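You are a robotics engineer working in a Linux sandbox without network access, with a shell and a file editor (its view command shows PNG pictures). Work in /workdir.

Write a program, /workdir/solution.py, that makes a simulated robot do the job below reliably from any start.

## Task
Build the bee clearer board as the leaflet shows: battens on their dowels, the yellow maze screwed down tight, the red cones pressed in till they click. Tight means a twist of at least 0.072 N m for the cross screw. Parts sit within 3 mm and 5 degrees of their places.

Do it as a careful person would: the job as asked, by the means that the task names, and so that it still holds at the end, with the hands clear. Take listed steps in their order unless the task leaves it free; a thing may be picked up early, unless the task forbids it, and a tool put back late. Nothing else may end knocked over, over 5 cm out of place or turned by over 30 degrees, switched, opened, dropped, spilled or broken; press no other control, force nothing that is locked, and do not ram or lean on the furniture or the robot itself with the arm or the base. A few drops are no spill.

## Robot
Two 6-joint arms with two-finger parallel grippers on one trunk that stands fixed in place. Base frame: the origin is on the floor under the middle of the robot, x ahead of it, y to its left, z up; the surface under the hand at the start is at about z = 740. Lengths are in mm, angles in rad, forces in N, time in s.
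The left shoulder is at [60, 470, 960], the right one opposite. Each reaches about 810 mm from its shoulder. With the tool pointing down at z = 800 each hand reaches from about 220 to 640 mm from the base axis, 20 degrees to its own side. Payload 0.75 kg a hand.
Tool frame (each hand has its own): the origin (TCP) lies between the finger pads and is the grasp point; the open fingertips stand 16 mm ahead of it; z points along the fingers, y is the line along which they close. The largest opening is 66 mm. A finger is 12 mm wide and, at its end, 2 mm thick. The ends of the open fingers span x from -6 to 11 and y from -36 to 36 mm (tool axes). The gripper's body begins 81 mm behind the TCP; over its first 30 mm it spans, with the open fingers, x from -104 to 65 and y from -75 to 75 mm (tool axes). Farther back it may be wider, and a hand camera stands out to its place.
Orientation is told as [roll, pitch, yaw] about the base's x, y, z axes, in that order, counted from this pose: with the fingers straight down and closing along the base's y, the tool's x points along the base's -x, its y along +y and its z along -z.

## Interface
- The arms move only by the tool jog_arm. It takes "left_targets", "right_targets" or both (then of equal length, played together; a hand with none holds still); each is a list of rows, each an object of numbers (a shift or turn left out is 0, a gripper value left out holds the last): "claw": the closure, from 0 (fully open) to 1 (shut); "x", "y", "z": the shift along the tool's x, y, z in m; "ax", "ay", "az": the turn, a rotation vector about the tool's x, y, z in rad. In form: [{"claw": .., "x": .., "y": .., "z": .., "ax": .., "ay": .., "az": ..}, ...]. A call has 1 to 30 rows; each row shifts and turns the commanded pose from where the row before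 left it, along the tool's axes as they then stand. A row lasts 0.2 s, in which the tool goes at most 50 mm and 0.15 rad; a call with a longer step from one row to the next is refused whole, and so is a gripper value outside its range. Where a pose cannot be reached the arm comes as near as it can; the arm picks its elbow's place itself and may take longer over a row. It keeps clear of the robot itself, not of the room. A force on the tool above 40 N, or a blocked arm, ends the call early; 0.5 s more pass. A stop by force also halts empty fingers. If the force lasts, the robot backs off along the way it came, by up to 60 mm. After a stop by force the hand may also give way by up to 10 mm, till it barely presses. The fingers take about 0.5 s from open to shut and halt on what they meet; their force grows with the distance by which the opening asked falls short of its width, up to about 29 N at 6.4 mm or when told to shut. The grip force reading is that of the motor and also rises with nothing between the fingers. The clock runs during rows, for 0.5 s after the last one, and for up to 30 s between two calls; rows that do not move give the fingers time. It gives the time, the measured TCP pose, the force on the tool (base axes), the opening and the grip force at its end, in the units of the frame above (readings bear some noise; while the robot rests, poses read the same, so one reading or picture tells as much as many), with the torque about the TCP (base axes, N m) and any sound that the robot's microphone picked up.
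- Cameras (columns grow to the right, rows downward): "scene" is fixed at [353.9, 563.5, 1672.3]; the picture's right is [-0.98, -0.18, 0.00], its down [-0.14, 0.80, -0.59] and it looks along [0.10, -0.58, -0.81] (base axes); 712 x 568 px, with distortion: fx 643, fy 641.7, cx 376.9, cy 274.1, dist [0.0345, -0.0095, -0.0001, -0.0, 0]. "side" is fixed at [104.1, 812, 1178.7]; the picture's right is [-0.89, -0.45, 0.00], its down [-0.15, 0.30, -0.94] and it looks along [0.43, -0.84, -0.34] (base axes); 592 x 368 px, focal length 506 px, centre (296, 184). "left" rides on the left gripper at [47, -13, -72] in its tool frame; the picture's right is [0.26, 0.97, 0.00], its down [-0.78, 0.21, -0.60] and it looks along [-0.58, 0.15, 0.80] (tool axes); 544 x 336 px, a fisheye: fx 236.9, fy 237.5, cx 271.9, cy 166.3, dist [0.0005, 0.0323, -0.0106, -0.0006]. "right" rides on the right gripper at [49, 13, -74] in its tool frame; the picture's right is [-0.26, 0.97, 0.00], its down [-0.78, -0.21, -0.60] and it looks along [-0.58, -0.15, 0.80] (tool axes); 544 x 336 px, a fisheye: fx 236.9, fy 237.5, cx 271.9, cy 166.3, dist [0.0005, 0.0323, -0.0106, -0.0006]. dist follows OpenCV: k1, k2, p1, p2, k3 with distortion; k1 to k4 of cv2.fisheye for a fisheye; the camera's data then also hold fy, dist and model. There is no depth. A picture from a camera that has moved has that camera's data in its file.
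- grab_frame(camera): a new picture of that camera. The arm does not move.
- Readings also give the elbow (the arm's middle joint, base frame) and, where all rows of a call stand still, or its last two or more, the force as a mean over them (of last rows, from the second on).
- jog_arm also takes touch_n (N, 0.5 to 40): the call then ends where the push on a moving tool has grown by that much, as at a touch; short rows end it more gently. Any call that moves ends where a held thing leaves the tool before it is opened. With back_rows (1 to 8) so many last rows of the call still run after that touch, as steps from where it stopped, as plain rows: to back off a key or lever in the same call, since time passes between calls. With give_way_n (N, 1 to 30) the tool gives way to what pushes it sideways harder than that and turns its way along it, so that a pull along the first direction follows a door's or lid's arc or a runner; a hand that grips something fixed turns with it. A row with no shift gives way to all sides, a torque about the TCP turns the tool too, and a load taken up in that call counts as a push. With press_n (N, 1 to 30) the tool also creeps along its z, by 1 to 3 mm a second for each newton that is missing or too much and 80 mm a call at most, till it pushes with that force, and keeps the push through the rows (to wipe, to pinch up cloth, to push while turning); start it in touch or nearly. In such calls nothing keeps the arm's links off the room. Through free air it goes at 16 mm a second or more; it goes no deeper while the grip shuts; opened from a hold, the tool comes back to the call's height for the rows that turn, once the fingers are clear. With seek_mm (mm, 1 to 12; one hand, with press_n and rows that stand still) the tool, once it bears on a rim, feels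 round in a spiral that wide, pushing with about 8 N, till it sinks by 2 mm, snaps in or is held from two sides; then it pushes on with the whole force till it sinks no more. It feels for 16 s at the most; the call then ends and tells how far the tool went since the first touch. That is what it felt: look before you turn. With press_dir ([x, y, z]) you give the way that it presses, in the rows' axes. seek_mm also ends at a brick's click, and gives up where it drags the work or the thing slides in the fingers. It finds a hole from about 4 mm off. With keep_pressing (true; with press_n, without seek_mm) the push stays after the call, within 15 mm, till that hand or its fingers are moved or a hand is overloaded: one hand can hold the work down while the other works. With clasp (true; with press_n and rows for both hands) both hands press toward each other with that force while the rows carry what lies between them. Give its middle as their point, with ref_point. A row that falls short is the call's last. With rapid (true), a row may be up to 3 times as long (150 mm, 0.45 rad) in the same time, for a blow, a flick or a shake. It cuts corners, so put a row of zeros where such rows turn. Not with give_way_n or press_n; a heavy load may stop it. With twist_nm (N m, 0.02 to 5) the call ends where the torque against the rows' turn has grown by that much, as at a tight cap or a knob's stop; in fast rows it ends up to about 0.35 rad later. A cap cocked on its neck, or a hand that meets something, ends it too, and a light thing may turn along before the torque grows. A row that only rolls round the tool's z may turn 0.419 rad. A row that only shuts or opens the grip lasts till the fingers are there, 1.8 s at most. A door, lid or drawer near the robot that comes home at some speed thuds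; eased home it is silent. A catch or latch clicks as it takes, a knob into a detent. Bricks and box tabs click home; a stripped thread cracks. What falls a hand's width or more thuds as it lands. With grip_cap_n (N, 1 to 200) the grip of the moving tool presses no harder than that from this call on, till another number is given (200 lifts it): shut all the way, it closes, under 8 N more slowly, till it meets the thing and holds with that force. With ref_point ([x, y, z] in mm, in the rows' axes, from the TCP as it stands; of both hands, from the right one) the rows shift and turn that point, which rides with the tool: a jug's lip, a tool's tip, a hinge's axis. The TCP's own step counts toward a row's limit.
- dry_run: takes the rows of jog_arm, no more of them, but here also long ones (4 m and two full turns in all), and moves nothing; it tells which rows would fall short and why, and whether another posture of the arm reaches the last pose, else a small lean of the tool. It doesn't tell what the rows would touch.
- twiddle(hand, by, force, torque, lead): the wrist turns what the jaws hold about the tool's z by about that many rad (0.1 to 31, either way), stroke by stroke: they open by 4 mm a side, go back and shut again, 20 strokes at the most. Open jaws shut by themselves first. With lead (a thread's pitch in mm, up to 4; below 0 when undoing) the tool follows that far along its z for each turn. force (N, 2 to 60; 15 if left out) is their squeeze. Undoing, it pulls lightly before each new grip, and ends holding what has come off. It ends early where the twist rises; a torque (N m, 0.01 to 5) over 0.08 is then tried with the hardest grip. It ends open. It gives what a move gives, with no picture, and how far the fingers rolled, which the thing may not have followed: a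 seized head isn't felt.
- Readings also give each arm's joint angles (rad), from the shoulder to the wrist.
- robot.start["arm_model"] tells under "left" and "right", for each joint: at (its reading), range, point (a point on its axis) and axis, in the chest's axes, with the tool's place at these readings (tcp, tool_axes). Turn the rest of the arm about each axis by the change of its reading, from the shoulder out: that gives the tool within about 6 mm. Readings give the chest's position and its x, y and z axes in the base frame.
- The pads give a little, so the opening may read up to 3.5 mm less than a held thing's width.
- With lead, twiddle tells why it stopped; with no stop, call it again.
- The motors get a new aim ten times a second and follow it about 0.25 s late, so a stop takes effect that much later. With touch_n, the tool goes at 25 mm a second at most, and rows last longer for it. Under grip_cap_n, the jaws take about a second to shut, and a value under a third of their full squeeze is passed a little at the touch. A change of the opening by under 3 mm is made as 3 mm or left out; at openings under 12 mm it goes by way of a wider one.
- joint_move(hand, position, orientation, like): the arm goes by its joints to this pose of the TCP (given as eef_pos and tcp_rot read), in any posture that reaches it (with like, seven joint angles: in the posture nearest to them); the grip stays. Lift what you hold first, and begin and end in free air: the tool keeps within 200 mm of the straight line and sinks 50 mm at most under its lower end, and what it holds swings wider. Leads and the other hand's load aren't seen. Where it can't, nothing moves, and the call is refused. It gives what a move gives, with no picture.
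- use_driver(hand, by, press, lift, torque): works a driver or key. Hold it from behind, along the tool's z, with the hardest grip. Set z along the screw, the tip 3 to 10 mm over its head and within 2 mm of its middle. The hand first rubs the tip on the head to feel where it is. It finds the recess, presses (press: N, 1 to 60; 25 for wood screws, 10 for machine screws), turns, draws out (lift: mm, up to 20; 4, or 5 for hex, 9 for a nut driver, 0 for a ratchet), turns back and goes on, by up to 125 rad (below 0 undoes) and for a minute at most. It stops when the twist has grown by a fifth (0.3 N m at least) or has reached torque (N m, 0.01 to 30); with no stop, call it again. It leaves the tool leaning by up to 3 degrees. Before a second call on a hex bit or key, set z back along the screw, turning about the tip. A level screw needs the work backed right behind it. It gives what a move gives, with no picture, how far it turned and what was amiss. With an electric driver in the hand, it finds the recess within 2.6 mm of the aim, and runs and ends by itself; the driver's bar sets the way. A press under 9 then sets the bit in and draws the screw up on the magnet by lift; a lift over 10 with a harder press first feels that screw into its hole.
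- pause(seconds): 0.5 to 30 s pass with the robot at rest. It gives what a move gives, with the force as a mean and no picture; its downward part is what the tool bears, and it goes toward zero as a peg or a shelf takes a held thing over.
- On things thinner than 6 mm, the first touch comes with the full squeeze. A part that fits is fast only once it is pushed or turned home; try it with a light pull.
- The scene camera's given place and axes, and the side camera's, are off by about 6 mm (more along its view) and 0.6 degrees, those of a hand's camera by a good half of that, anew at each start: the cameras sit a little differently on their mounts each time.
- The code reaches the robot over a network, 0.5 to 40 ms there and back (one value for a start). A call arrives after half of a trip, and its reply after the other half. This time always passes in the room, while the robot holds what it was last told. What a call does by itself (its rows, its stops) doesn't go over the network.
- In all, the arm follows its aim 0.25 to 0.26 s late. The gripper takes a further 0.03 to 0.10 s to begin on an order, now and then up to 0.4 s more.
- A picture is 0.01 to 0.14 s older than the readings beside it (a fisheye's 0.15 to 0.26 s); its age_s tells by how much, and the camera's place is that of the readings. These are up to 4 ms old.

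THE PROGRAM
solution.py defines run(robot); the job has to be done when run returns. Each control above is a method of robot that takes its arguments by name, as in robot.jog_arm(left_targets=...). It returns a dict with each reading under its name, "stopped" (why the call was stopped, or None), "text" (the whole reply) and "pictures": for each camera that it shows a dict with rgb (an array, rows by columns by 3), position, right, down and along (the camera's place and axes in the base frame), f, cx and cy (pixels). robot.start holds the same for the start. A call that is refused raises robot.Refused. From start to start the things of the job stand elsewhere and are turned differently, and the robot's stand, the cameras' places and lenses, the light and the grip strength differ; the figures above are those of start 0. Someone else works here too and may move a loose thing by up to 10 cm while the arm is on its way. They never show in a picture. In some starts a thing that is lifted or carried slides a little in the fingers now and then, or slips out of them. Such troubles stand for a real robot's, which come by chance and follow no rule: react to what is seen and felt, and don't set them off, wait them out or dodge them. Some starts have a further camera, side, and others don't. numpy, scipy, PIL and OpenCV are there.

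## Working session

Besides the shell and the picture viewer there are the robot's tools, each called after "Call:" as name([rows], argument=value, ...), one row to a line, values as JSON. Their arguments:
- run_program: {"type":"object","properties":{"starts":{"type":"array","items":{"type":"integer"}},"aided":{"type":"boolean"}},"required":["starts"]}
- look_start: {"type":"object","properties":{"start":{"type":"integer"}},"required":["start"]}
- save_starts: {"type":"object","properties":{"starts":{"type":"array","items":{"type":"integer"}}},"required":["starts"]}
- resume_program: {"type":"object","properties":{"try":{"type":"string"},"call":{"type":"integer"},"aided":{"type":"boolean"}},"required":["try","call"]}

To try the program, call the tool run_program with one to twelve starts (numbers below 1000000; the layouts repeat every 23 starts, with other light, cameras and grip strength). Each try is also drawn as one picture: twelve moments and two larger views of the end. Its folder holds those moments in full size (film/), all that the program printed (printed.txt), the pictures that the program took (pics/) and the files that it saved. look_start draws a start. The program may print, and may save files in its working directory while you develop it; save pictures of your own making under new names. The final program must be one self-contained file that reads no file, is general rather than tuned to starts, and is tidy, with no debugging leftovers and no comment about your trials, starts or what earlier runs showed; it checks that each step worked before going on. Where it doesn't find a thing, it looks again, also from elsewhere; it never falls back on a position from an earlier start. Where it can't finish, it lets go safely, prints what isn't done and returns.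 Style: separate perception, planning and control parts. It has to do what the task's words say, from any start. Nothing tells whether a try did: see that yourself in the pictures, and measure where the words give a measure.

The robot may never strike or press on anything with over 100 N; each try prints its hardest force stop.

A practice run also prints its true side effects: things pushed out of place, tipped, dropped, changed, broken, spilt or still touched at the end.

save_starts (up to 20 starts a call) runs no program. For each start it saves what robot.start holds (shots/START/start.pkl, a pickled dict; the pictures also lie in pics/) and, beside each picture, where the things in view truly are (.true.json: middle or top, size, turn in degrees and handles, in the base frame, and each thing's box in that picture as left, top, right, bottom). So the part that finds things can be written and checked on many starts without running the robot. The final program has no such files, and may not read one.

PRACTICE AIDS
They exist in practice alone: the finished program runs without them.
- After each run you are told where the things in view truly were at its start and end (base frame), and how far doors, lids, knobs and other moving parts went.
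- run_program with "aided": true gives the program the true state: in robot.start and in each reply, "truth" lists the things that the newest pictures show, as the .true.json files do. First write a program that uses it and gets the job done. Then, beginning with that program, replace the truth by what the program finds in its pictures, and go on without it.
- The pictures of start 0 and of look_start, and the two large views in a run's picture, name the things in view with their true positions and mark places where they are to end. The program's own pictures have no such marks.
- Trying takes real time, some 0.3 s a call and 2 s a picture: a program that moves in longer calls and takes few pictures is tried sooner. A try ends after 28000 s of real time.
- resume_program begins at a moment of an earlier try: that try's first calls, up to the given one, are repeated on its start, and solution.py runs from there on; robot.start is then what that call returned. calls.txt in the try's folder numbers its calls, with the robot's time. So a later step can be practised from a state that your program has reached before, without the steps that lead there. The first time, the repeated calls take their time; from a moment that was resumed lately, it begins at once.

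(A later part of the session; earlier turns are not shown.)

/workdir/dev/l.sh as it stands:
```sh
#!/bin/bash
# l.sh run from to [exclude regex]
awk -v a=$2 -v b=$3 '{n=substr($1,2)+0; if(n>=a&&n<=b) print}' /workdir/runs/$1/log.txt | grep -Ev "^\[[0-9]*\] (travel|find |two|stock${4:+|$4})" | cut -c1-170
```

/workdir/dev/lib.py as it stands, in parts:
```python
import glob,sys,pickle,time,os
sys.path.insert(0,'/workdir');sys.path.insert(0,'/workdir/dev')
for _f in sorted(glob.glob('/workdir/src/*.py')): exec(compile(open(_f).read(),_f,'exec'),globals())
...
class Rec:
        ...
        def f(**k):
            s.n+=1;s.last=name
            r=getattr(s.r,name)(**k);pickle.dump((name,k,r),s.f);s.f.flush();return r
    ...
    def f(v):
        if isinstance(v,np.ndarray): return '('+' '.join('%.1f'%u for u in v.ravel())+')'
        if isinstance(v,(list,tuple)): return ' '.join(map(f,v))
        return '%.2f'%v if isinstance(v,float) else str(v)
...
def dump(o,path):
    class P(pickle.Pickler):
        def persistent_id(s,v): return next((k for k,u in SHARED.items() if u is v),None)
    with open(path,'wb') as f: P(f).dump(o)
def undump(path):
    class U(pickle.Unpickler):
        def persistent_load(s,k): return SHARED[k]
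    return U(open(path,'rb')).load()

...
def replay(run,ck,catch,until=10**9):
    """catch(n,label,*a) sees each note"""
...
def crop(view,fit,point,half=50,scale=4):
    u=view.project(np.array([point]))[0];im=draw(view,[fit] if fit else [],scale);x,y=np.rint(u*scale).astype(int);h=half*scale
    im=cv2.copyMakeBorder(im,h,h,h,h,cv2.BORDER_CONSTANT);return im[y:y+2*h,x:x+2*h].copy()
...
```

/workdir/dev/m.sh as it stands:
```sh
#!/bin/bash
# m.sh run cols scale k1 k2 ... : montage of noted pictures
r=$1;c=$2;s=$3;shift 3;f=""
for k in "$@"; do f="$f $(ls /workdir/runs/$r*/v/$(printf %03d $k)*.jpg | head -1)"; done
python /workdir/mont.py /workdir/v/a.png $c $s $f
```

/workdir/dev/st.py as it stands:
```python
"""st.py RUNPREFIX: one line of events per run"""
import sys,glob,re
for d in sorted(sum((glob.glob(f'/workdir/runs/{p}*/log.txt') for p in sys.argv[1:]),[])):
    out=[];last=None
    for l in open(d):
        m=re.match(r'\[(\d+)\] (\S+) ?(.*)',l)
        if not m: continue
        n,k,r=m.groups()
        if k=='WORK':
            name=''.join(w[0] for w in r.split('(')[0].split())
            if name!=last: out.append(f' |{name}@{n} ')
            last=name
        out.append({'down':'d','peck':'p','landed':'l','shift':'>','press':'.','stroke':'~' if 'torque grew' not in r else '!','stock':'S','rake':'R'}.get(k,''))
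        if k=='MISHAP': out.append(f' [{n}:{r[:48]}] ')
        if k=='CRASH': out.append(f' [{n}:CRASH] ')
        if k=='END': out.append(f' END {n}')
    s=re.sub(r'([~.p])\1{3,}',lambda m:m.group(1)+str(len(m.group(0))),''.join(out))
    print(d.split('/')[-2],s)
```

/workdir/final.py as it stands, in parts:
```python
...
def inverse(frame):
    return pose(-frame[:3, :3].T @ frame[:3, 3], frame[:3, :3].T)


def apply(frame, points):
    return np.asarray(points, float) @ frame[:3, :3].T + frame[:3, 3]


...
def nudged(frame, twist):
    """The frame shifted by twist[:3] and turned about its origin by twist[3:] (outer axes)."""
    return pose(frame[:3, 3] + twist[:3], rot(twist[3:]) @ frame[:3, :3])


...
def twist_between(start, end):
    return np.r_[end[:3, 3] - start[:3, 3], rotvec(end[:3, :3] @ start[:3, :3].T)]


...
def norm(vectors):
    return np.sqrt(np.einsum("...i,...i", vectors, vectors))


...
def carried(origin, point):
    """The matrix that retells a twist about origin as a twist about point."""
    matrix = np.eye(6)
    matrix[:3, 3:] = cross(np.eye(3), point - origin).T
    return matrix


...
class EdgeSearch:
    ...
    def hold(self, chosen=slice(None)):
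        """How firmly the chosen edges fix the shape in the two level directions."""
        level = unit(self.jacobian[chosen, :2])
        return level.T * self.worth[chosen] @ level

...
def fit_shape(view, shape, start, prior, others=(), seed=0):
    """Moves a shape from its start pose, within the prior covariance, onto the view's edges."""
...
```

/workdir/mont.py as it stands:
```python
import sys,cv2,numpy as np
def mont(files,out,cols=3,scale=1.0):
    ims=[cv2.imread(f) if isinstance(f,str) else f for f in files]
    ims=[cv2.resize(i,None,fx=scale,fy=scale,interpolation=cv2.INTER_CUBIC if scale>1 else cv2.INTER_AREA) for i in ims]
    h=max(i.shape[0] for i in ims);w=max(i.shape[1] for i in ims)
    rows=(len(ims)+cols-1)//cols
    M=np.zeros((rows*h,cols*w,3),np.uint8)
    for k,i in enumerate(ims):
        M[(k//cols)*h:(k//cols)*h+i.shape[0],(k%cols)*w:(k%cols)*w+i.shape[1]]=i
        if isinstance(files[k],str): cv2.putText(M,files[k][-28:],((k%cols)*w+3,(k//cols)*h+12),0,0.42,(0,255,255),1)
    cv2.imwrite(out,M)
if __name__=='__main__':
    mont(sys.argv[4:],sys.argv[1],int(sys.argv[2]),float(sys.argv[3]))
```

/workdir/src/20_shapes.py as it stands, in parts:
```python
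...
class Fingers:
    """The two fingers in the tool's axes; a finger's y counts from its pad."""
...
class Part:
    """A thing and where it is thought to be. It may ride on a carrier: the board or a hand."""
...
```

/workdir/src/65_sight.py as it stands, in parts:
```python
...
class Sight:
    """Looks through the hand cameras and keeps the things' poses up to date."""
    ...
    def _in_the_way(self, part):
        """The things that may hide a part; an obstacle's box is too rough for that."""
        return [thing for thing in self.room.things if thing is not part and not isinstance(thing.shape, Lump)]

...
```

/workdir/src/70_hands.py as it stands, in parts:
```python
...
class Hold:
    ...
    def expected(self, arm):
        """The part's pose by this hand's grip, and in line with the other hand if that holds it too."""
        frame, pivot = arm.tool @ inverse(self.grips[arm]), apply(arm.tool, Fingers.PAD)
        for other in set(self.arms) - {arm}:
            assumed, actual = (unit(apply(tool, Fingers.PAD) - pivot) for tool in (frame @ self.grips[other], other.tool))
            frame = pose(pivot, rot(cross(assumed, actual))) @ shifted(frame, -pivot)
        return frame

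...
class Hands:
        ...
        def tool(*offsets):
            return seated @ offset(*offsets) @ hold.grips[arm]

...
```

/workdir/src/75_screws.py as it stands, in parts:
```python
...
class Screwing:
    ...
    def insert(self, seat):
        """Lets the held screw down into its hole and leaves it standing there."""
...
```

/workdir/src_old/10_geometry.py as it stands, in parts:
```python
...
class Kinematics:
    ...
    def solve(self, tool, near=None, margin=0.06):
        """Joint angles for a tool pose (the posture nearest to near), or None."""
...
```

```bash
cd /workdir; python dev/st.py 061; bash dev/l.sh 061_start86 0 300 | grep -v "^\[[0-9]*\] board #" | cut -c1-150 | head -90
```

```text
061_start80 S |nlb@46 pd>> |flb@135 pdpd |lsb@185 l |rsb@206 >l |m@244 pd |rs@268 pdd |ls@293 pdd~8!~25 |c4@586 >pd.. |c2@626 >pd... |c3@669 >>pd.. |c1@726 >pd.. END 771
061_start82 S |nlb@45 pd>> |flb@130 pd |lsb@165 l |rsb@184 >l |m@218 pd |rs@243 ppdd |ls@273 pppdd~4!~!~14!~6 |c3@523 > |c4@537 pdpdpd.. |c2@579 >>pd.. |c3@637 >pd... |c1@676 >>pd.. END 738
061_start83 S |nlb@45 pd> |flb@112 pdpd |lsb@158 l |rsb@178 >l |m@214 pd |rs@240 pdd |ls@261 ppdd~10!~14!~6 |c3@542 > |c4@555 pd. |c1@576 >>pd... |c2@632 >>pdpdpd... |c3@706 >>pd... END 771
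061_start84 S |nlb@46 pd>> |flb@133 pd |lsb@166 l |rsb@185 >l |m@225 pdpd |rs@260 pppdd |ls@300 p5dd~10!~14!~6 |c1@622 > |c2@638 >pd.. |c1@678 >pd.. |c3@716 > |c4@731 pd... |c3@758 >>pd.. END 822
061_start86 S |nlb@49 pd>> |flb@136  [151:the board is not seen where it was] S [193:no long batten can be taken where it lies] Spd |lsb@252 llll [281:the short batten does not go between the long on]  END 292
061_start87 S |nlb@45 pd>> |flb@127 pd |lsb@163 l |rsb@184 >l [226:the short batten does not sit on its seat] SSl |m@318 pdpd |rs@353 ppdd |ls@378 p4dd~8!~14!~6 |c1@684 >> |c2@711 pd.. |c3@738 >>pd.. |c1@793 >>pd.. |c4@840 >pdpd... END 902
061_start89 S |nlb@45 pdpd>>>> |flb@170 pd |lsb@204 l |rsb@227 >l |m@268 pd |rs@293 pppdd |ls@333 pdd~8!~14!~6 |c1@616 pd.. |c3@640 > |c4@655 pd.. |c2@679 >>pd. |c3@733 >>pd... END 793
061_start91 S |nlb@49 pdpd> |flb@128 pd |lsb@163  [166:the short batten is not seen where it was] Sl |rsb@220 >l |m@261 pdpd |rs@299 pdd |ls@322 ppdd~7!~14!~6 |c2@603 >pd.. |c1@639 >pd.. |c3@678 >>pd. |c4@727 >>pdpd.. END 800
[0] CK t=0 cpu=1 wall=0
[3] mount (52.9 -15.6 -76.7) 0.96 (52.9 -15.7 -76.8) 1.00
[6] mount (50.8 15.6 -71.3) 0.96 (50.9 15.3 -71.4) 0.77
[49] CK t=73 cpu=22 wall=110
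[49] WORK near long batten (445.8 -85.9 741.0)
[49] fit left right 0.00 10.33 9.67
[52] long batten #27 1.00 157 w0.97 (-2.8 -2.5 -0.4 -0.1 -1.9 -6.3)
[53] long batten #28 1.00 159 w0.97 (1.9 5.7 0.2 10.2 -1.0 5.5)
[58] reached (-0.0 -0.1 -0.1 -5.6 -0.2 -1.6) (-0.8 -0.5 -0.7 3.3 -4.8 0.2)
[59] shut 18.90 18.90 32.30 31.70
[64] long batten #29 0.95 95 w0.94 (-1.4 -0.3 -1.3 3.3 -13.6 -7.6)
[65] long batten #31 0.96 98 w0.94 (-0.1 0.1 -1.4 -2.4 -10.1 2.2)
[67] long batten #33 0.96 95 w0.95 (-0.2 0.1 -0.1 1.8 -3.3 -0.8)
[68] long batten #35 0.97 100 w0.96 (-0.1 -0.1 -0.3 -2.5 -9.6 0.6)
[75] peck (0.1 -0.3 0.0) (0.4 0.5 0.0) (-0.0 0.2 -3.5) (-0.6 1.0 -1.9)
[76] down (0.8 -0.0 10.5) (-1.0 0.7 9.2) (4.2 -5.2 -2.4) (-0.8 0.5 1.7)
[77] home (-0.4 0.1 -1.0) (-0.3 1.0 -0.4) (1.0 -1.2 6.6) (-4.9 0.2 5.2)
[82] long batten #38 1.00 66 w0.94 (0.1 0.2 -0.1 -1.3 -0.8 -0.4)
[82] sits long batten (0.1)
[85] long batten #40 0.96 64 w0.76 (0.1 0.1 -0.2 1.1 -1.0 0.8)
[85] sits long batten (0.3)
[86] CK t=140 cpu=24 wall=169
[86] place (432.0 -8.0) 5.23
[86] shift short batten left 1.45 (425.0 395.0 740.0) 0.00
[89] short batten #41 0.85 95 w0.84 (2.2 3.2 -1.4 4.2 -1.5 2.6)
[92] reached (0.0 -0.2 -0.2 -0.2 -1.5 0.1)
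[93] shut 18.90 32.00
[97] short batten #42 0.95 66 w0.75 (-0.3 0.3 0.2 -7.2 2.4 0.9)
[99] put (-0.1 0.3 0.0 -5.0 0.6 -1.1)
[101] CK t=169 cpu=28 wall=197
[101] place (432.0 -8.0) 3.73
[101] shift long batten left right 1.58 (548.9 -80.9 749.0) 0.00
[105] long batten #43 1.00 129 w0.97 (-2.5 -1.9 1.9 -7.1 -1.4 -7.2)
[106] long batten #44 1.00 161 w0.97 (0.2 1.5 -0.2 11.7 -5.3 3.8)
[108] reached (-0.7 0.0 -0.7 1.3 -0.3 -7.0) (-0.1 0.3 -0.4 -0.6 -0.4 0.6)
[109] shut 19.20 18.90 31.90 32.50
[114] long batten #45 0.93 67 w0.86 (-0.6 -0.1 -1.2 1.3 0.9 -3.5)
[115] long batten #46 0.90 89 w0.86 (0.1 2.0 -0.4 -1.4 -5.2 1.3)
[117] put (-1.0 -0.3 -0.1 1.1 -0.1 -2.0)
[119] CK t=207 cpu=36 wall=238
[119] place (432.0 -8.0) 3.73
[129] reached (-0.5 -0.6 -0.3 -3.0 3.7 0.5) (-0.1 1.0 0.5 1.9 5.3 1.9)
[130] shut 18.90 18.90 32.60 31.70
[136] CK t=230 cpu=39 wall=264
[136] WORK far long batten (382.3 -8.9 749.0)
[136] fit left right 0.02 10.00 10.00
[139] long batten #51 0.99 140 w0.91 (6.3 -2.2 -2.4 0.4 -6.2 4.9)
[140] long batten #52 0.98 77 w0.91 (-0.6 1.6 0.4 -0.7 1.5 -0.3)
[144] reached (-0.7 -0.3 0.4 1.8 -2.4 -7.4) (0.2 0.0 -0.3 1.2 -0.8 0.3)
[145] shut 19.20 18.90 31.90 32.70
[150] long batten #53 0.98 98 w0.97 (0.3 0.7 0.5 2.5 -17.0 0.1)
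[151] long batten #55 0.93 97 w0.91 (0.6 -0.5 1.2 -2.6 -20.2 -0.9)
[151] MISHAP the board is not seen where it was
[156] long batten #58 0.98 99 w0.97 (-0.2 -0.0 -0.3 1.8 -3.0 -0.7)
[157] long batten #59 0.99 103 w0.98 (-0.7 -0.0 -0.3 -1.7 3.7 2.7)
[159] put (0.8 -1.1 1.6 -3.9 -5.3 -1.3)
[165] CK t=267 cpu=42 wall=300
[193] CK t=314 cpu=61 wall=362
[193] WORK far long batten (388.9 -9.9 744.3)
[193] MISHAP no long batten can be taken where it lies
[195] CK t=333 cpu=62 wall=370
[221] CK t=374 cpu=86 wall=432
[221] WORK far long batten (391.1 -9.4 748.9)
[221] fit left right 1.63 5.96 5.96
[224] long batten #93 0.92 137 w0.91 (-1.6 -0.3 2.3 -1.2 8.2 -3.0)
[225] long batten #94 0.92 133 w0.91 (-0.3 -0.0 1.8 3.3 6.1 -1.0)
[228] reached (-0.1 0.2 1.1 -3.5 -0.2 2.3) (-0.2 0.5 -0.5 7.8 -1.6 -1.5)
[229] shut 18.90 18.90 31.80 31.90
[234] long batten #95 1.00 102 w0.97 (0.1 -0.0 -1.2 0.8 -27.7 -0.5)
[235] long batten #97 0.96 100 w0.94 (0.3 1.2 -2.0 2.5 -31.2 0.3)
[237] long batten #99 1.00 102 w0.97 (-0.1 0.0 -0.2 0.3 2.8 -0.6)
[238] long batten #101 0.95 100 w0.93 (0.2 -0.0 0.3 1.4 -4.3 -0.7)
[241] peck (0.2 -0.3 0.0) (0.4 0.1 0.0) (-1.0 0.2 -3.2) (-1.0 0.2 -3.5)
[242] down (-0.4 0.5 9.5) (-0.2 0.9 10.1) (0.4 -0.3 2.3) (6.2 3.3 -2.4)
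[243] home (-0.2 -0.1 -0.3) (-0.6 -0.2 -0.4) (-5.3 3.2 3.0) (-3.7 -1.6 5.7)
[248] long batten #104 1.00 66 w0.94 (0.2 -0.1 0.0 -2.1 -0.4 1.9)
[248] sits long batten (0.5)
[251] long batten #106 0.94 63 w0.72 (0.2 0.0 0.1 2.1 -0.3 -1.3)
[251] sits long batten (0.3)
[252] CK t=443 cpu=90 wall=489
[252] WORK left short batten (424.1 394.2 740.1)
[252] fit left 0.03 10.03
[255] short batten #107 0.98 109 w0.79 (-0.7 -0.0 -1.8 -0.1 5.4 -2.9)
[257] reached (0.2 1.0 0.4 1.9 1.8 3.3)
[258] shut 18.90 32.10
[262] short batten #108 0.75 52 w0.34 (0.3 0.2 0.5 -0.3 -6.9 0.4)
[262] short batten #109 0.77 54 w0.41 (-8.7 -0.1 3.6 61.2 -14.3 -1.7)
[264] over (3.5 -4.5 21.3 3.3 -4.4 30.7) (1.5 -0.4 -1.4)
[265] landed (-0.3 -7.1 15.2 -0.3 -6.3 15.8) (-7.5 3.6 12.3)
[268] short batten #111 0.80 56 w0.43 (1.3 0.0 0.5 2.1 -54.0 5.1)
```

```bash
cd /workdir && bash dev/l.sh 061_start86 150 151; bash dev/l.sh 061_start86 262 292 | cut -c1-150; grep -n "stock" runs/061_start86/log.txt | cut -c1-400; bash dev/m.sh 061_start86 3 1 56 57 108 111 113 115
```

```text
[150] long batten #53 0.98 98 w0.97 (0.3 0.7 0.5 2.5 -17.0 0.1)
[150] board #54 0.74 98 w0.71 (-0.2 0.2 0.9 -2.6 2.5 -0.6)
[151] long batten #55 0.93 97 w0.91 (0.6 -0.5 1.2 -2.6 -20.2 -0.9)
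[151] board #56 0.65 74 w0.56 (-0.4 0.4 1.3 0.5 3.2 -1.0)
[151] board #57 0.64 73 w0.55 (-0.6 0.4 1.3 0.4 2.5 -1.0)
[151] MISHAP the board is not seen where it was
[262] short batten #108 0.75 52 w0.34 (0.3 0.2 0.5 -0.3 -6.9 0.4)
[262] short batten #109 0.77 54 w0.41 (-8.7 -0.1 3.6 61.2 -14.3 -1.7)
[262] board #110 0.89 108 w0.83 (0.1 0.1 -0.8 1.3 0.1 0.2)
[264] over (3.5 -4.5 21.3 3.3 -4.4 30.7) (1.5 -0.4 -1.4)
[265] landed (-0.3 -7.1 15.2 -0.3 -6.3 15.8) (-7.5 3.6 12.3)
[268] short batten #111 0.80 56 w0.43 (1.3 0.0 0.5 2.1 -54.0 5.1)
[268] short batten #112 0.85 59 w0.55 (6.6 0.2 -0.4 -8.0 -40.2 8.4)
[268] board #113 0.97 109 w0.94 (-0.1 0.0 -0.5 0.8 -0.8 -0.3)
[269] over (2.5 -5.5 22.6 2.4 -5.0 30.3) (0.0 0.7 2.3)
[270] landed (-0.1 -7.8 15.4 -0.1 -7.8 16.1) (-8.4 4.0 13.1)
[273] short batten #114 0.74 50 w0.49 (1.1 -0.0 0.3 -5.9 -51.1 4.2)
[273] short batten #115 0.79 59 w0.49 (11.5 0.3 -2.2 -41.3 -32.1 7.7)
[273] board #116 0.97 111 w0.95 (0.1 0.0 -0.4 0.6 -0.9 0.2)
[274] over (3.4 -4.2 20.9 3.3 -4.3 29.6) (1.1 0.7 1.0)
[275] landed (0.3 -6.5 15.7 0.3 -6.0 15.2) (-7.7 4.8 12.9)
[278] short batten #117 0.83 61 w0.72 (1.0 0.1 0.1 -0.1 -55.3 1.7)
[278] short batten #118 0.85 64 w0.72 (7.1 0.2 -2.1 -41.4 -51.2 1.5)
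[278] board #119 0.98 114 w0.96 (0.0 0.0 -0.2 0.4 -0.5 -0.0)
[279] over (3.4 -4.4 21.8 3.3 -4.9 29.6) (-1.1 0.8 2.1)
[280] landed (0.6 -7.4 15.4 0.6 -7.9 15.2) (-7.3 3.1 11.8)
[281] MISHAP the short batten does not go between the long ones
[285] short batten #120 0.99 70 w0.93 (0.1 1.4 0.3 48.1 -9.2 3.4)
[287] put (-0.1 -1.7 3.6 -4.5 -0.3 -2.2)
[292] CK t=538 cpu=108 wall=589
[292] END t=538 cpu=108 wall=589
66:[49] stock #26 335.00 -559.00 board (604.7 -84.1) long  (445.8 -85.9) long  (400.6 -16.4) short (557.9 222.2) short (621.8 278.4) maze (536.7 -411.6) cone (587.3 346.7) cone (419.3 -400.2) cone (417.4 -468.5) cone (481.2 354.3) screw (710.2 -429.8) screw (710.2 -407.8) screw (710.2 -451.8) obsta (498.0 -501.9) obsta (597.5 501.5) obsta (536.0 629.0) obsta (797.0 -205.0) obsta (788.0 554.0)
189:[193] stock #75 335.00 -559.00 board (437.0 -7.4) long  (342.0 -8.0) screw (710.2 -429.8) screw (710.2 -407.8) screw (710.2 -451.8) long  (388.9 -9.9) short (620.2 281.9) short (424.1 393.2) maze (536.6 -412.1) cone (586.4 348.3) cone (480.4 356.8) cone (417.8 -468.5) cone (417.7 -398.6) obsta (486.5 -497.5) obsta (596.0 506.0) obsta (534.5 629.0) obsta (797.0 -202.0) obsta (782.0 518.0)
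234:[221] stock #92 335.00 -559.00 board (435.9 -8.3) long  (340.9 -8.7) screw (710.2 -429.8) screw (710.2 -407.8) screw (710.2 -451.8) long  (391.1 -9.4) short (620.8 281.9) short (424.1 394.2) maze (535.6 -411.7) cone (587.8 348.7) cone (417.3 -468.4) cone (480.4 355.2) cone (417.1 -399.7) obsta (501.0 -504.1) obsta (597.5 504.5) obsta (536.0 629.0) obsta (569.0 78.5) obsta (788.0 -106.0) obsta 
```

View /workdir/v/a.png

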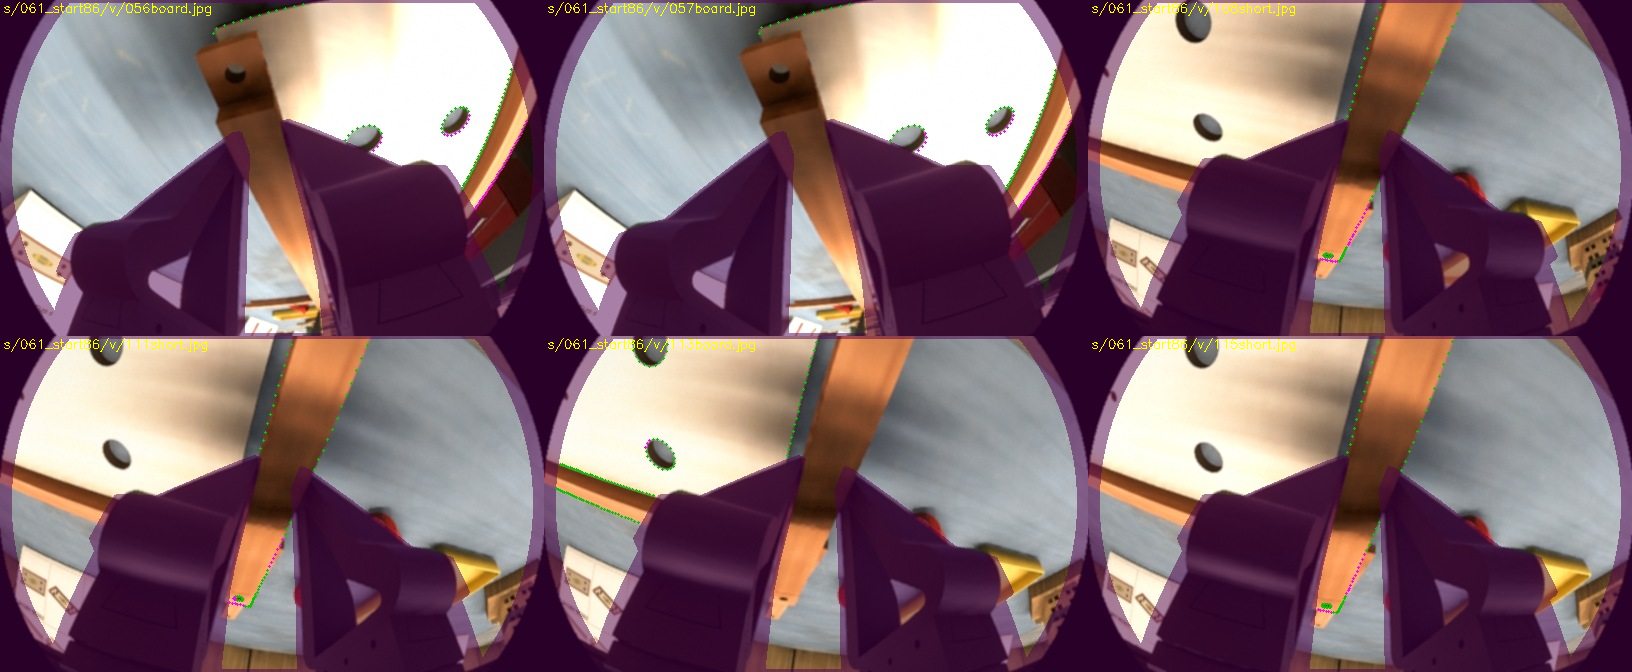

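```bash
cd /workdir && cat > dev/hc.py <<'E'
"""hc.py run ck ...: collects the in-hand measurements of runs -> data/held_RUN.pk"""
import sys;sys.path.insert(0,'/workdir/dev')
from lib import *
import lib,copy
cv2.setNumThreads(1)
run,ck=sys.argv[1],int(sys.argv[2]);out=[];boards=[]
def small(v):
    v=copy.copy(v);v.rgb=v.rgb.astype(np.uint8);return v
held=Sight.held
def spy(s,arm,view,hold):
    c=dict(n=s.rig.robot.n,run=run,view=small(view),shape=hold.part.shape,expected=hold.expected(arm),tool=arm.tool,two=len(hold.arms)==2,others=[Part(t.shape,t.frame) for t in s._in_the_way(hold.part)])
    held(s,arm,view,hold);c['result']=hold.expected(arm);out.append(c)
Sight.held=spy
try: j=replay(run,ck,lambda *a:None,int(sys.argv[3]) if len(sys.argv)>3 else 10**9)
except Exception as e: print('exc',repr(e))
print(run,len(out));dump(out,f'/workdir/data/held_{run}.pk')
E
(python dev/hc.py 061_start86 252 &  python dev/hc.py 061_start87 163 320; wait)
cat > dev/hc2.py <<'E'
import sys;sys.path.insert(0,'/workdir/dev')
from lib import *
C=undump('/workdir/data/held_061_start86.pk');ims=[]
for c in C[:5]:
    v=c['view'];v.rgb=v.rgb.astype(np.float32);tool=c['tool'];axes=np.kron(np.eye(2),tool[:3,:3]);pivot=apply(tool,Fingers.PAD)
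    e=tool@inverse(C[0]['tool'])@C[0]['expected']
    prior=axes@np.diag(Sight.IN_HAND**2)@axes.T;lever=carried(pivot,e[:3,3]);R=[]
    for sw in np.arange(-0.3,0.31,0.06):
      for x in (-20,-10,0,10,20):
        s=nudged(e,lever@axes@(x,0,0,0,sw,0));f=fit_shape(v,SHORT,s,2*lever@prior@lever.T,c['others'])
        R.append((f.support,f.found,np.linalg.solve(lever@axes,twist_between(e,f.frame))*[1,1,1,1e3,1e3,1e3],sw,x,f))
    R.sort(key=lambda r:-r[0]);print(c['n'])
    for r in R[:4]: print('  %.2f %d'%r[:2],r[2],'from %.2f %d'%r[3:5])
    far=max(apply(R[0][5].frame,SHORT.holes),key=lambda p:norm(p-v.eye))
    ims.append(crop(v,R[0][5],far,40,4))
cv2.imwrite('v/a.png',np.hstack(ims))
E
python dev/hc2.py
```

```text
Mishap: the short batten does not go between the long ones.
061_start86 5
Mishap: the short batten does not sit on its seat.
061_start87 4
262
  0.78 54 [-0.48  0.14 -0.48 -2.68 -5.65 -0.03] from 0.00 0
  0.76 54 [ -1.47   0.05  -0.6  -14.34   1.61  -0.  ] from 0.30 0
  0.76 55 [ -1.38   0.05  -0.59 -13.07   0.89  -0.01] from 0.24 0
  0.76 54 [  6.67  -0.09  -2.34  -0.07 -29.54   7.88] from -0.06 10
268
  0.84 62 [ -7.24   0.41   1.05   4.55 -46.62  -6.9 ] from -0.06 -10
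  0.84 59 [ -0.44   0.14  -0.67   2.8  -66.13  -0.92] from -0.06 0
  0.83 61 [  5.54  -0.18  -2.39  -9.31 -81.73   6.12] from 0.18 10
  0.83 60 [ -0.     0.18  -0.53   8.15 -69.89  -0.29] from -0.24 0
273
  0.78 55 [   6.79   -0.1    -1.96    4.05 -147.23    8.1 ] from -0.18 10
  0.78 58 [  -0.49    0.13   -0.87    2.26 -119.77   -0.79] from -0.06 0
  0.78 58 [  -0.35    0.14   -0.82    4.06 -120.96   -0.57] from -0.12 0
  0.78 58 [  -0.22    0.15   -0.8     5.66 -121.94   -0.39] from -0.18 0
278
  0.84 63 [   5.91   -0.19   -2.26   -6.24 -194.56    7.43] from 0.00 10
  0.84 63 [   6.97   -0.09   -1.94    6.14 -203.21    9.14] from -0.30 10
  0.84 62 [   6.15   -0.16   -2.17   -3.53 -196.7     7.8 ] from -0.06 10
  0.84 62 [   6.36   -0.15   -2.12   -1.21 -198.44    8.09] from -0.12 10
285
  1.00 77 [  -8.8     0.62   -0.37    3.16 -200.09   -7.55] from 0.00 -10
  1.00 77 [  -8.95    0.61   -0.44    1.18 -198.8    -7.83] from 0.06 -10
  1.00 77 [  -9.21    0.61   -0.48   -0.61 -197.34   -8.2 ] from 0.12 -10
  1.00 77 [  -9.4     0.6    -0.54   -2.1  -195.88   -8.51] from 0.18 -10
```

View /workdir/v/a.png

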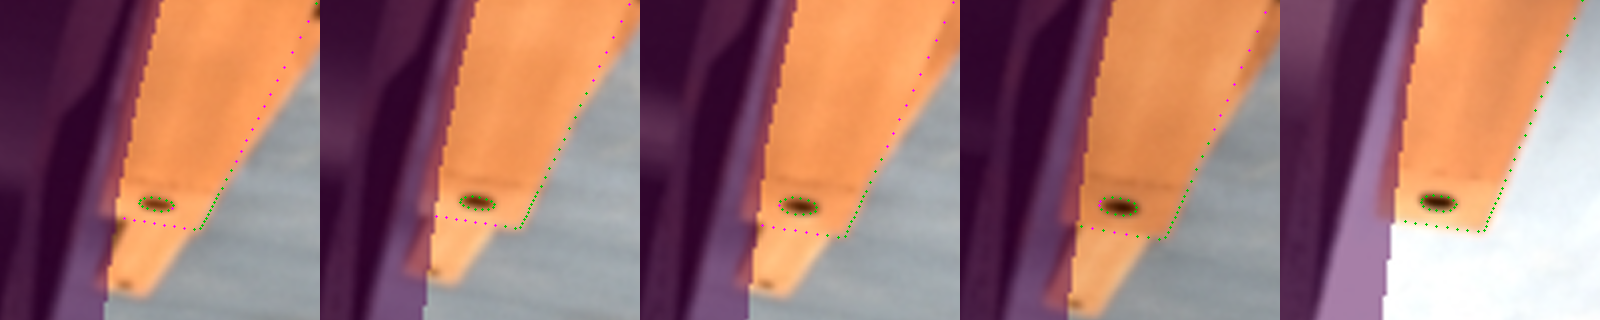

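```bash
cd /workdir && cat src/35_calib.py | sed -n 1,125p; cat runs/061_*/log.txt runs/055_*/log.txt | grep "^\[[0-9]*\] board #" | awk '{print $4}' | sort -n | awk '{a[int($1*20)]++} END{for(i=0;i<=20;i++) printf "%.2f:%d ",i/20,a[i]; print ""}'; grep "^\[[0-9]*\] board #[0-9]* 0\.[0-6]" runs/061_*/log.txt runs/055_*/log.txt | cut -c6-110
```

```text
# ======================================================================================
# Perception: where the hands truly are
# ======================================================================================

def find_camera_mount(picture, told_tool, opening):
    """The hand camera's pose in the tool's axes, from the fingers' outline."""
    told = inverse(told_tool) @ told_camera_pose(picture)
    view = View(picture, told)
    view.rgb = 255 * (view.rgb / 255) ** 0.8
    lever = carried(view.eye, np.zeros(3))
    prior = lever @ spread(3.5, 4.5, 0.005, 0.005) @ lever.T
    fit = best_fit(view, Fingers(opening), [pose()] * 6, prior)
    return inverse(fit.frame) @ told, fit


class ArmModel:
    """The true tool pose from the joint readings, with the errors that calibration finds."""

    MIDDLE = np.array([0, 0.5, 1.3, 0, 1.2, 0])
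    STRAIGHT = np.arctan2(Kinematics.UPPER[0], Kinematics.UPPER[2])     # the outstretched elbow
    # Joint offsets, joint gains, base shift and tilt, link lengths, flange shift and turn.
    DEVIATIONS = np.array([0.025, 0.025, 0.025, 0.045, 0.045, 0.03] + [0.008] * 6 + [4, 4, 5, 0.008, 0.008]
                          + [1.5, 1.5] + [0.7, 0.7, 1.0, 0.003, 0.003, 0.003])

    def __init__(self, kinematics):
        self.kinematics, self.mount = kinematics, None
        self.errors = np.zeros(len(self.DEVIATIONS))

    def _base_and_flange(self):
        e, shoulder = self.errors, self.kinematics.shoulder
        return (pose(shoulder + e[12:15], rot([e[15], e[16], 0])) @ pose(-shoulder),
                pose(e[19:22], rot(e[22:25])))

    def tool(self, q):
        e, (base, flange) = self.errors, self._base_and_flange()
        tool, points, _ = self.kinematics.chain(q + e[:6] + e[6:12] * (q - self.MIDDLE))
        tool[:3, 3] += e[17:19] @ unit(np.diff(points[1:4], axis=0))
        return base @ tool @ flange

    def postures(self, tools):
        """Roughly the readings for tool poses, and how far each stretches the arm."""
        base, flange = self._base_and_flange()
        q, span = self.kinematics.postures(inverse(base) @ tools @ inverse(flange))
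        return q - self.errors[:6], span - self.errors[17:19].sum()

    def sensitivity(self, q):
        """How the tool's twist depends on the errors."""
        tool, points, _ = self.kinematics.chain(q + self.errors[:6])
        jacobian = self.kinematics.jacobian(q + self.errors[:6])
        lengths = np.vstack([unit(np.diff(points[1:4], axis=0)).T, np.zeros((3, 2))])
        return np.hstack([jacobian, jacobian * (q - self.MIDDLE),
                          carried(self.kinematics.shoulder, tool[:3, 3])[:, :5], lengths,
                          np.kron(np.eye(2), tool[:3, :3])])

    def joints_for(self, tool):
        """The readings at which the tool truly has this pose, or None."""
        q = self.postures(tool)[0]
        q[2] = max(q[2], self.STRAIGHT + 0.15)
        scale = np.array([1, 1, 1, 200, 200, 200])
        for _ in range(8):
            miss = twist_between(self.tool(q), tool) * scale
            if norm(miss) < 0.03:
                break
            jacobian = self.kinematics.jacobian(q + self.errors[:6]) * scale[:, None]
            q = q + np.linalg.solve(jacobian.T @ jacobian + 4 * np.eye(6), jacobian.T @ miss)
        within = np.all(q > self.kinematics.low + 0.03) and np.all(q < self.kinematics.high - 0.03)
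        return q if within and q[2] > self.STRAIGHT + 0.06 and norm(miss) < 2 else None


class Calibration:
    """A Kalman filter over both arms' errors and the board's place, fed by views of the board."""

    UNEXPLAINED = spread(0.35, 0.45, 0.002, 0.0015)
    PLANAR = np.eye(6)[:, [0, 1, 5]]

    def __init__(self, models, board):
        self.models, self.board = models, board
        deviations = np.r_[ArmModel.DEVIATIONS, ArmModel.DEVIATIONS, 0, 0, 0]
        self.covariance = np.diag(deviations ** 2)
        for model in models.values():
            model.errors[:] = 0

    def _errors_of(self, hand):
        size = len(ArmModel.DEVIATIONS)
        return slice(HANDS.index(hand) * size, (HANDS.index(hand) + 1) * size)

    def board_may_have_moved(self, distance, turn):
        self.covariance[-3:, -3:] += np.diag(np.square([distance, distance, turn]))

    def _effect(self, hand, q, point):
        """How a thing at this point seems to move with the state, and what no state explains."""
        lever = carried(self.models[hand].tool(q)[:3, 3], point)
        effect = np.zeros((6, len(self.covariance)))
        effect[:, self._errors_of(hand)] = -lever @ self.models[hand].sensitivity(q)
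        return effect, lever @ self.UNEXPLAINED @ lever.T

    def doubt(self, hand, q, point):
        """The covariance that the hand's own uncertainty adds to a thing seen at this point."""
        effect, unexplained = self._effect(hand, q, point)
        return effect @ self.covariance @ effect.T + unexplained

    def see_board(self, hand, q, view, shape, others):
        """Fits the board and learns from it. The fit tells where this hand will meet the board."""
        effect, unexplained = self._effect(hand, q, self.board.frame[:3, 3])
        effect[:, -3:] = self.PLANAR
        expected = effect @ self.covariance @ effect.T
        prior = 1.01 * expected + unexplained
        vague = np.trace(prior[:3, :3]) > 15 ** 2
        fit = best_fit(view, shape, [self.board.frame] * (10 if vague else 3), prior, others)
        if not fit.good(0.8 if vague else 0.65):
            return fit
        gain = self.covariance @ effect.T @ np.linalg.inv(prior)
        change = gain @ twist_between(self.board.frame, fit.frame)
        self.covariance -= gain @ (prior - fit.covariance) @ gain.T
        for name, model in self.models.items():
            model.errors += change[self._errors_of(name)]
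        self.board.frame = nudged(self.board.frame, self.PLANAR @ change[-3:])
        camera = self.models[hand].tool(q) @ self.models[hand].mount
        fit.frame, view.camera = camera @ inverse(view.camera) @ fit.frame, camera
        return fit


0.00:46 0.05:0 0.10:0 0.15:0 0.20:0 0.25:0 0.30:0 0.35:0 0.40:0 0.45:0 0.50:2 0.55:0 0.60:8 0.65:12 0.70:26 0.75:30 0.80:24 0.85:87 0.90:204 0.95:485 1.00:202 
061_start80/log.txt:[154] board #55 0.69 76 w0.62 (-0.1 -0.0 0.2 -1.1 1.3 -0.1)
061_start82/log.txt:[40] board #17 0.00 0 w0.00 (0.0 0.0 0.0 0.0 0.0 0.0)
061_start82/log.txt:[40] board #18 0.00 0 w0.00 (0.0 0.0 0.0 0.0 0.0 0.0)
061_start84/log.txt:[41] board #17 0.00 0 w0.00 (0.0 0.0 0.0 0.0 0.0 0.0)
061_start84/log.txt:[41] board #18 0.00 0 w0.00 (0.0 0.0 0.0 0.0 0.0 0.0)
061_start84/log.txt:[149] board #51 0.67 72 w0.53 (0.1 0.2 -0.1 -1.8 -0.9 -0.9)
061_start86/log.txt:[32] board #15 0.51 86 w0.30 (-32.6 -8.7 -17.0 19.7 78.6 24.5)
061_start86/log.txt:[32] board #16 0.51 86 w0.30 (-32.4 -8.8 -17.5 22.9 75.5 25.1)
061_start86/log.txt:[42] board #21 0.67 104 w0.62 (0.1 -0.3 -0.1 -0.8 -0.1 0.0)
061_start86/log.txt:[151] board #56 0.65 74 w0.56 (-0.4 0.4 1.3 0.5 3.2 -1.0)
061_start86/log.txt:[151] board #57 0.64 73 w0.55 (-0.6 0.4 1.3 0.4 2.5 -1.0)
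061_start86/log.txt:[190] board #72 0.69 49 w0.57 (-0.1 -0.1 -0.4 -0.6 0.6 0.0)
061_start86/log.txt:[207] board #81 0.00 0 w0.00 (0.0 0.0 0.0 0.0 0.0 0.0)
061_start86/log.txt:[207] board #82 0.00 0 w0.00 (0.0 0.0 0.0 0.0 0.0 0.0)
061_start86/log.txt:[210] board #83 0.61 136 w0.52 (-1.9 -1.0 0.8 -0.4 -1.4 1.3)
061_start86/log.txt:[210] board #84 0.61 136 w0.52 (-1.9 -1.0 0.8 -0.4 -1.4 1.3)
061_start86/log.txt:[216] board #87 0.65 30 w0.59 (-1.6 0.9 -0.1 -0.2 0.7 2.5)
061_start86/log.txt:[216] board #88 0.61 31 w0.44 (-19.9 1.0 0.1 0.2 0.6 3.0)
061_start86/log.txt:[220] board #90 0.00 0 w0.00 (0.0 0.0 0.0 0.0 0.0 0.0)
061_start86/log.txt:[220] board #91 0.00 0 w0.00 (0.0 0.0 0.0 0.0 0.0 0.0)
061_start87/log.txt:[250] board #86 0.00 0 w0.00 (0.0 0.0 0.0 0.0 0.0 0.0)
061_start87/log.txt:[250] board #87 0.00 0 w0.00 (0.0 0.0 0.0 0.0 0.0 0.0)
061_start87/log.txt:[280] board #105 0.00 0 w0.00 (0.0 0.0 0.0 0.0 0.0 0.0)
061_start87/log.txt:[280] board #106 0.00 0 w0.00 (0.0 0.0 0.0 0.0 0.0 0.0)
061_start89/log.txt:[38] board #17 0.68 111 w0.62 (-0.1 -0.0 -0.2 -0.7 -0.0 0.4)
061_start89/log.txt:[184] board #62 0.68 67 w0.64 (-0.2 -0.1 1.0 0.6 2.5 -0.2)
061_start91/log.txt:[40] board #19 0.69 139 w0.67 (-0.1 -0.1 -0.1 -1.2 -0.3 0.2)
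061_start91/log.txt:[42] board #20 0.63 88 w0.47 (-1.7 -2.0 -3.2 -3.5 2.6 -0.3)
061_start91/log.txt:[42] board #21 0.63 88 w0.47 (-1.7 -2.1 -3.3 -3.5 2.7 -0.3)
061_start91/log.txt:[195] board #81 0.00 0 w0.00 (0.0 0.0 0.0 0.0 0.0 0.0)
061_start91/log.txt:[195] board #82 0.00 0 w0.00 (0.0 0.0 0.0 0.0 0.0 0.0)
055_start48/log.txt:[751] board #165 0.00 0 w0.00 (0.0 0.0 0.0 0.0 0.0 0.0)
055_start48/log.txt:[751] board #166 0.00 0 w0.00 (0.0 0.0 0.0 0.0 0.0 0.0)
055_start48/log.txt:[762] board #171 0.00 0 w0.00 (0.0 0.0 0.0 0.0 0.0 0.0)
055_start48/log.txt:[762] board #172 0.00 0 w0.00 (0.0 0.0 0.0 0.0 0.0 0.0)
055_start48/log.txt:[773] board #178 0.00 0 w0.00 (0.0 0.0 0.0 0.0 0.0 0.0)
055_start48/log.txt:[773] board #179 0.00 0 w0.00 (0.0 0.0 0.0 0.0 0.0 0.0)
055_start48/log.txt:[784] board #184 0.00 0 w0.00 (0.0 0.0 0.0 0.0 0.0 0.0)
055_start48/log.txt:[784] board #185 0.00 0 w0.00 (0.0 0.0 0.0 0.0 0.0 0.0)
055_start48/log.txt:[795] board #191 0.00 0 w0.00 (0.0 0.0 0.0 0.0 0.0 0.0)
055_start48/log.txt:[795] board #192 0.00 0 w0.00 (0.0 0.0 0.0 0.0 0.0 0.0)
055_start48/log.txt:[806] board #197 0.00 0 w0.00 (0.0 0.0 0.0 0.0 0.0 0.0)
055_start48/log.txt:[806] board #198 0.00 0 w0.00 (0.0 0.0 0.0 0.0 0.0 0.0)
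055_start48/log.txt:[819] board #204 0.00 0 w0.00 (0.0 0.0 0.0 0.0 0.0 0.0)
055_start48/log.txt:[819] board #205 0.00 0 w0.00 (0.0 0.0 0.0 0.0 0.0 0.0)
055_start48/log.txt:[830] board #210 0.00 0 w0.00 (0.0 0.0 0.0 0.0 0.0 0.0)
055_start48/log.txt:[830] board #211 0.00 0 w0.00 (0.0 0.0 0.0 0.0 0.0 0.0)
055_start48/log.txt:[841] board #217 0.00 0 w0.00 (0.0 0.0 0.0 0.0 0.0 0.0)
055_start48/log.txt:[841] board #218 0.00 0 w0.00 (0.0 0.0 0.0 0.0 0.0 0.0)
055_start48/log.txt:[852] board #223 0.00 0 w0.00 (0.0 0.0 0.0 0.0 0.0 0.0)
055_start48/log.txt:[852] board #224 0.00 0 w0.00 (0.0 0.0 0.0 0.0 0.0 0.0)
055_start48/log.txt:[863] board #230 0.00 0 w0.00 (0.0 0.0 0.0 0.0 0.0 0.0)
055_start48/log.txt:[863] board #231 0.00 0 w0.00 (0.0 0.0 0.0 0.0 0.0 0.0)
055_start48/log.txt:[874] board #236 0.00 0 w0.00 (0.0 0.0 0.0 0.0 0.0 0.0)
055_start48/log.txt:[874] board #237 0.00 0 w0.00 (0.0 0.0 0.0 0.0 0.0 0.0)
055_start55/log.txt:[137] board #46 0.61 51 w0.53 (-0.4 -1.1 -0.2 -1.4 -1.0 1.2)
055_start55/log.txt:[137] board #47 0.63 53 w0.55 (-0.3 -1.3 -0.5 -0.8 -1.1 3.0)
055_start55/log.txt:[174] board #59 0.00 0 w0.00 (0.0 0.0 0.0 0.0 0.0 0.0)
055_start55/log.txt:[174] board #60 0.00 0 w0.00 (0.0 0.0 0.0 0.0 0.0 0.0)
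055_start55/log.txt:[189] board #65 0.66 55 w0.57 (0.0 -0.1 -0.1 -1.1 -0.4 0.0)
055_start55/log.txt:[192] board #69 0.65 51 w0.54 (0.4 -0.9 -0.2 -1.4 -1.4 2.1)
055_start55/log.txt:[192] board #70 0.66 52 w0.55 (0.0 -0.1 -0.2 -0.9 -0.8 0.0)
055_start56/log.txt:[243] board #80 0.00 0 w0.00 (0.0 0.0 0.0 0.0 0.0 0.0)
055_start56/log.txt:[243] board #81 0.00 0 w0.00 (0.0 0.0 0.0 0.0 0.0 0.0)
055_start62/log.txt:[228] board #77 0.00 0 w0.00 (0.0 0.0 0.0 0.0 0.0 0.0)
055_start62/log.txt:[228] board #78 0.00 0 w0.00 (0.0 0.0 0.0 0.0 0.0 0.0)
055_start62/log.txt:[252] board #90 0.00 0 w0.00 (0.0 0.0 0.0 0.0 0.0 0.0)
055_start62/log.txt:[252] board #91 0.00 0 w0.00 (0.0 0.0 0.0 0.0 0.0 0.0)
```

```bash
cd /workdir && bash dev/l.sh 061_start87 205 232 | cut -c1-150; grep stock runs/061_start87/log.txt | cut -c1-330; bash dev/l.sh 061_start91 163 170; grep stock runs/061_start91/log.txt | cut -c1-200
```

```text
[205] short batten #68 1.00 108 w0.95 (2.6 1.9 -0.9 -0.6 -2.2 1.4)
[208] reached (-0.2 -0.5 0.2 2.0 1.2 -1.4)
[209] shut 18.90 28.30
[213] short batten #69 1.00 70 w0.95 (0.5 0.2 1.7 17.6 1.3 -3.3)
[213] board #70 1.00 92 w0.99 (-0.0 0.0 0.1 -0.0 0.3 -0.0)
[214] over (4.2 -4.3 22.8 4.1 -4.3 30.9) (0.8 -1.0 1.4)
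[215] landed (-1.4 -5.2 9.2 -1.4 -5.0 8.7) (-3.5 -2.3 3.1)
[218] home (-0.1 -1.5 4.5 -0.1 -1.5 5.3) (1.7 1.8 -2.1)
[222] board #71 0.92 211 w0.88 (-0.0 0.1 0.7 1.0 0.2 -0.3)
[222] short batten #72 0.98 140 w0.91 (0.5 1.6 5.5 -19.7 -29.6 12.0)
[222] sits short batten (0.3 6.4)
[224] board #73 0.73 178 w0.27 (0.0 0.1 0.7 0.6 0.9 -0.4)
[224] short batten #74 0.83 88 w0.80 (0.3 1.6 3.4 19.4 -54.7 13.0)
[224] sits short batten (0.6 7.0)
[226] board #75 0.75 180 w0.30 (-0.2 0.1 0.2 -0.8 0.2 0.4)
[226] short batten #76 0.92 79 w0.90 (1.6 1.9 3.0 31.1 -50.7 15.9)
[226] sits short batten (1.6 7.4)
[226] MISHAP the short batten does not sit on its seat
[228] CK t=386 cpu=50 wall=425
[231] board #77 0.97 150 w0.93 (0.6 -0.1 0.7 -0.4 -2.6 0.0)
[45] stock #22 332.00 -568.00 board (586.7 -106.6) long  (442.2 -109.7) long  (389.9 -95.0) short (682.7 289.6) short (482.3 214.3) maze (536.8 -432.4) cone (417.0 313.1) cone (423.2 -414.0) cone (366.6 -494.9) cone (522.5 373.3) screw (710.6 -437.2) screw (710.7 -415.2) screw (710.5 -459.2) obsta (602.0 498.5) obsta (540.5 626.
[255] stock #91 332.00 -568.00 board (433.6 -10.6) long  (338.6 -10.5) long  (528.6 -10.6) short (433.8 239.4) screw (710.6 -437.2) screw (710.7 -415.2) screw (710.5 -459.2) maze (536.8 -431.6) cone (414.5 316.1) cone (366.8 -493.9) cone (522.6 373.1) cone (422.8 -413.9) obsta (603.5 500.0) obsta (539.0 629.0) obsta (635.0 -518.
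[281] stock #107 332.00 -568.00 board (434.2 -10.0) long  (339.2 -9.6) long  (529.2 -10.5) short (435.4 240.0) screw (710.6 -437.2) screw (710.7 -415.2) screw (710.5 -459.2) short (430.9 -259.0) maze (535.2 -430.2) cone (414.2 315.3) cone (422.9 -413.4) cone (366.6 -493.1) cone (520.8 373.9) obsta (602.0 500.0) obsta (538.3 628.
[163] CK t=252 cpu=42 wall=306
[163] WORK left short batten (707.7 209.0 738.8)
[163] fit left 2.45 20.00
[166] short batten #68 0.00 0 w0.00 (0.0 0.0 0.0 0.0 0.0 0.0)
[166] short batten #69 0.07 6 w0.06 (-12.2 -32.4 0.1 -0.2 -0.0 22.2)
[166] MISHAP the short batten is not seen where it was
[169] CK t=264 cpu=43 wall=315
[49] stock #26 290.00 -613.00 board (573.7 -148.5) long  (419.3 -82.1) long  (363.1 -131.6) short (657.1 333.0) short (707.7 209.0) maze (537.5 -473.1) cone (448.6 236.1) cone (380.8 291.6) cone (447.
[196] stock #83 290.00 -613.00 board (404.4 -105.0) long  (309.4 -105.7) long  (499.4 -104.3) screw (668.9 -479.3) screw (669.0 -457.3) screw (668.9 -501.3) short (670.4 164.5) short (656.6 333.8) maz
```

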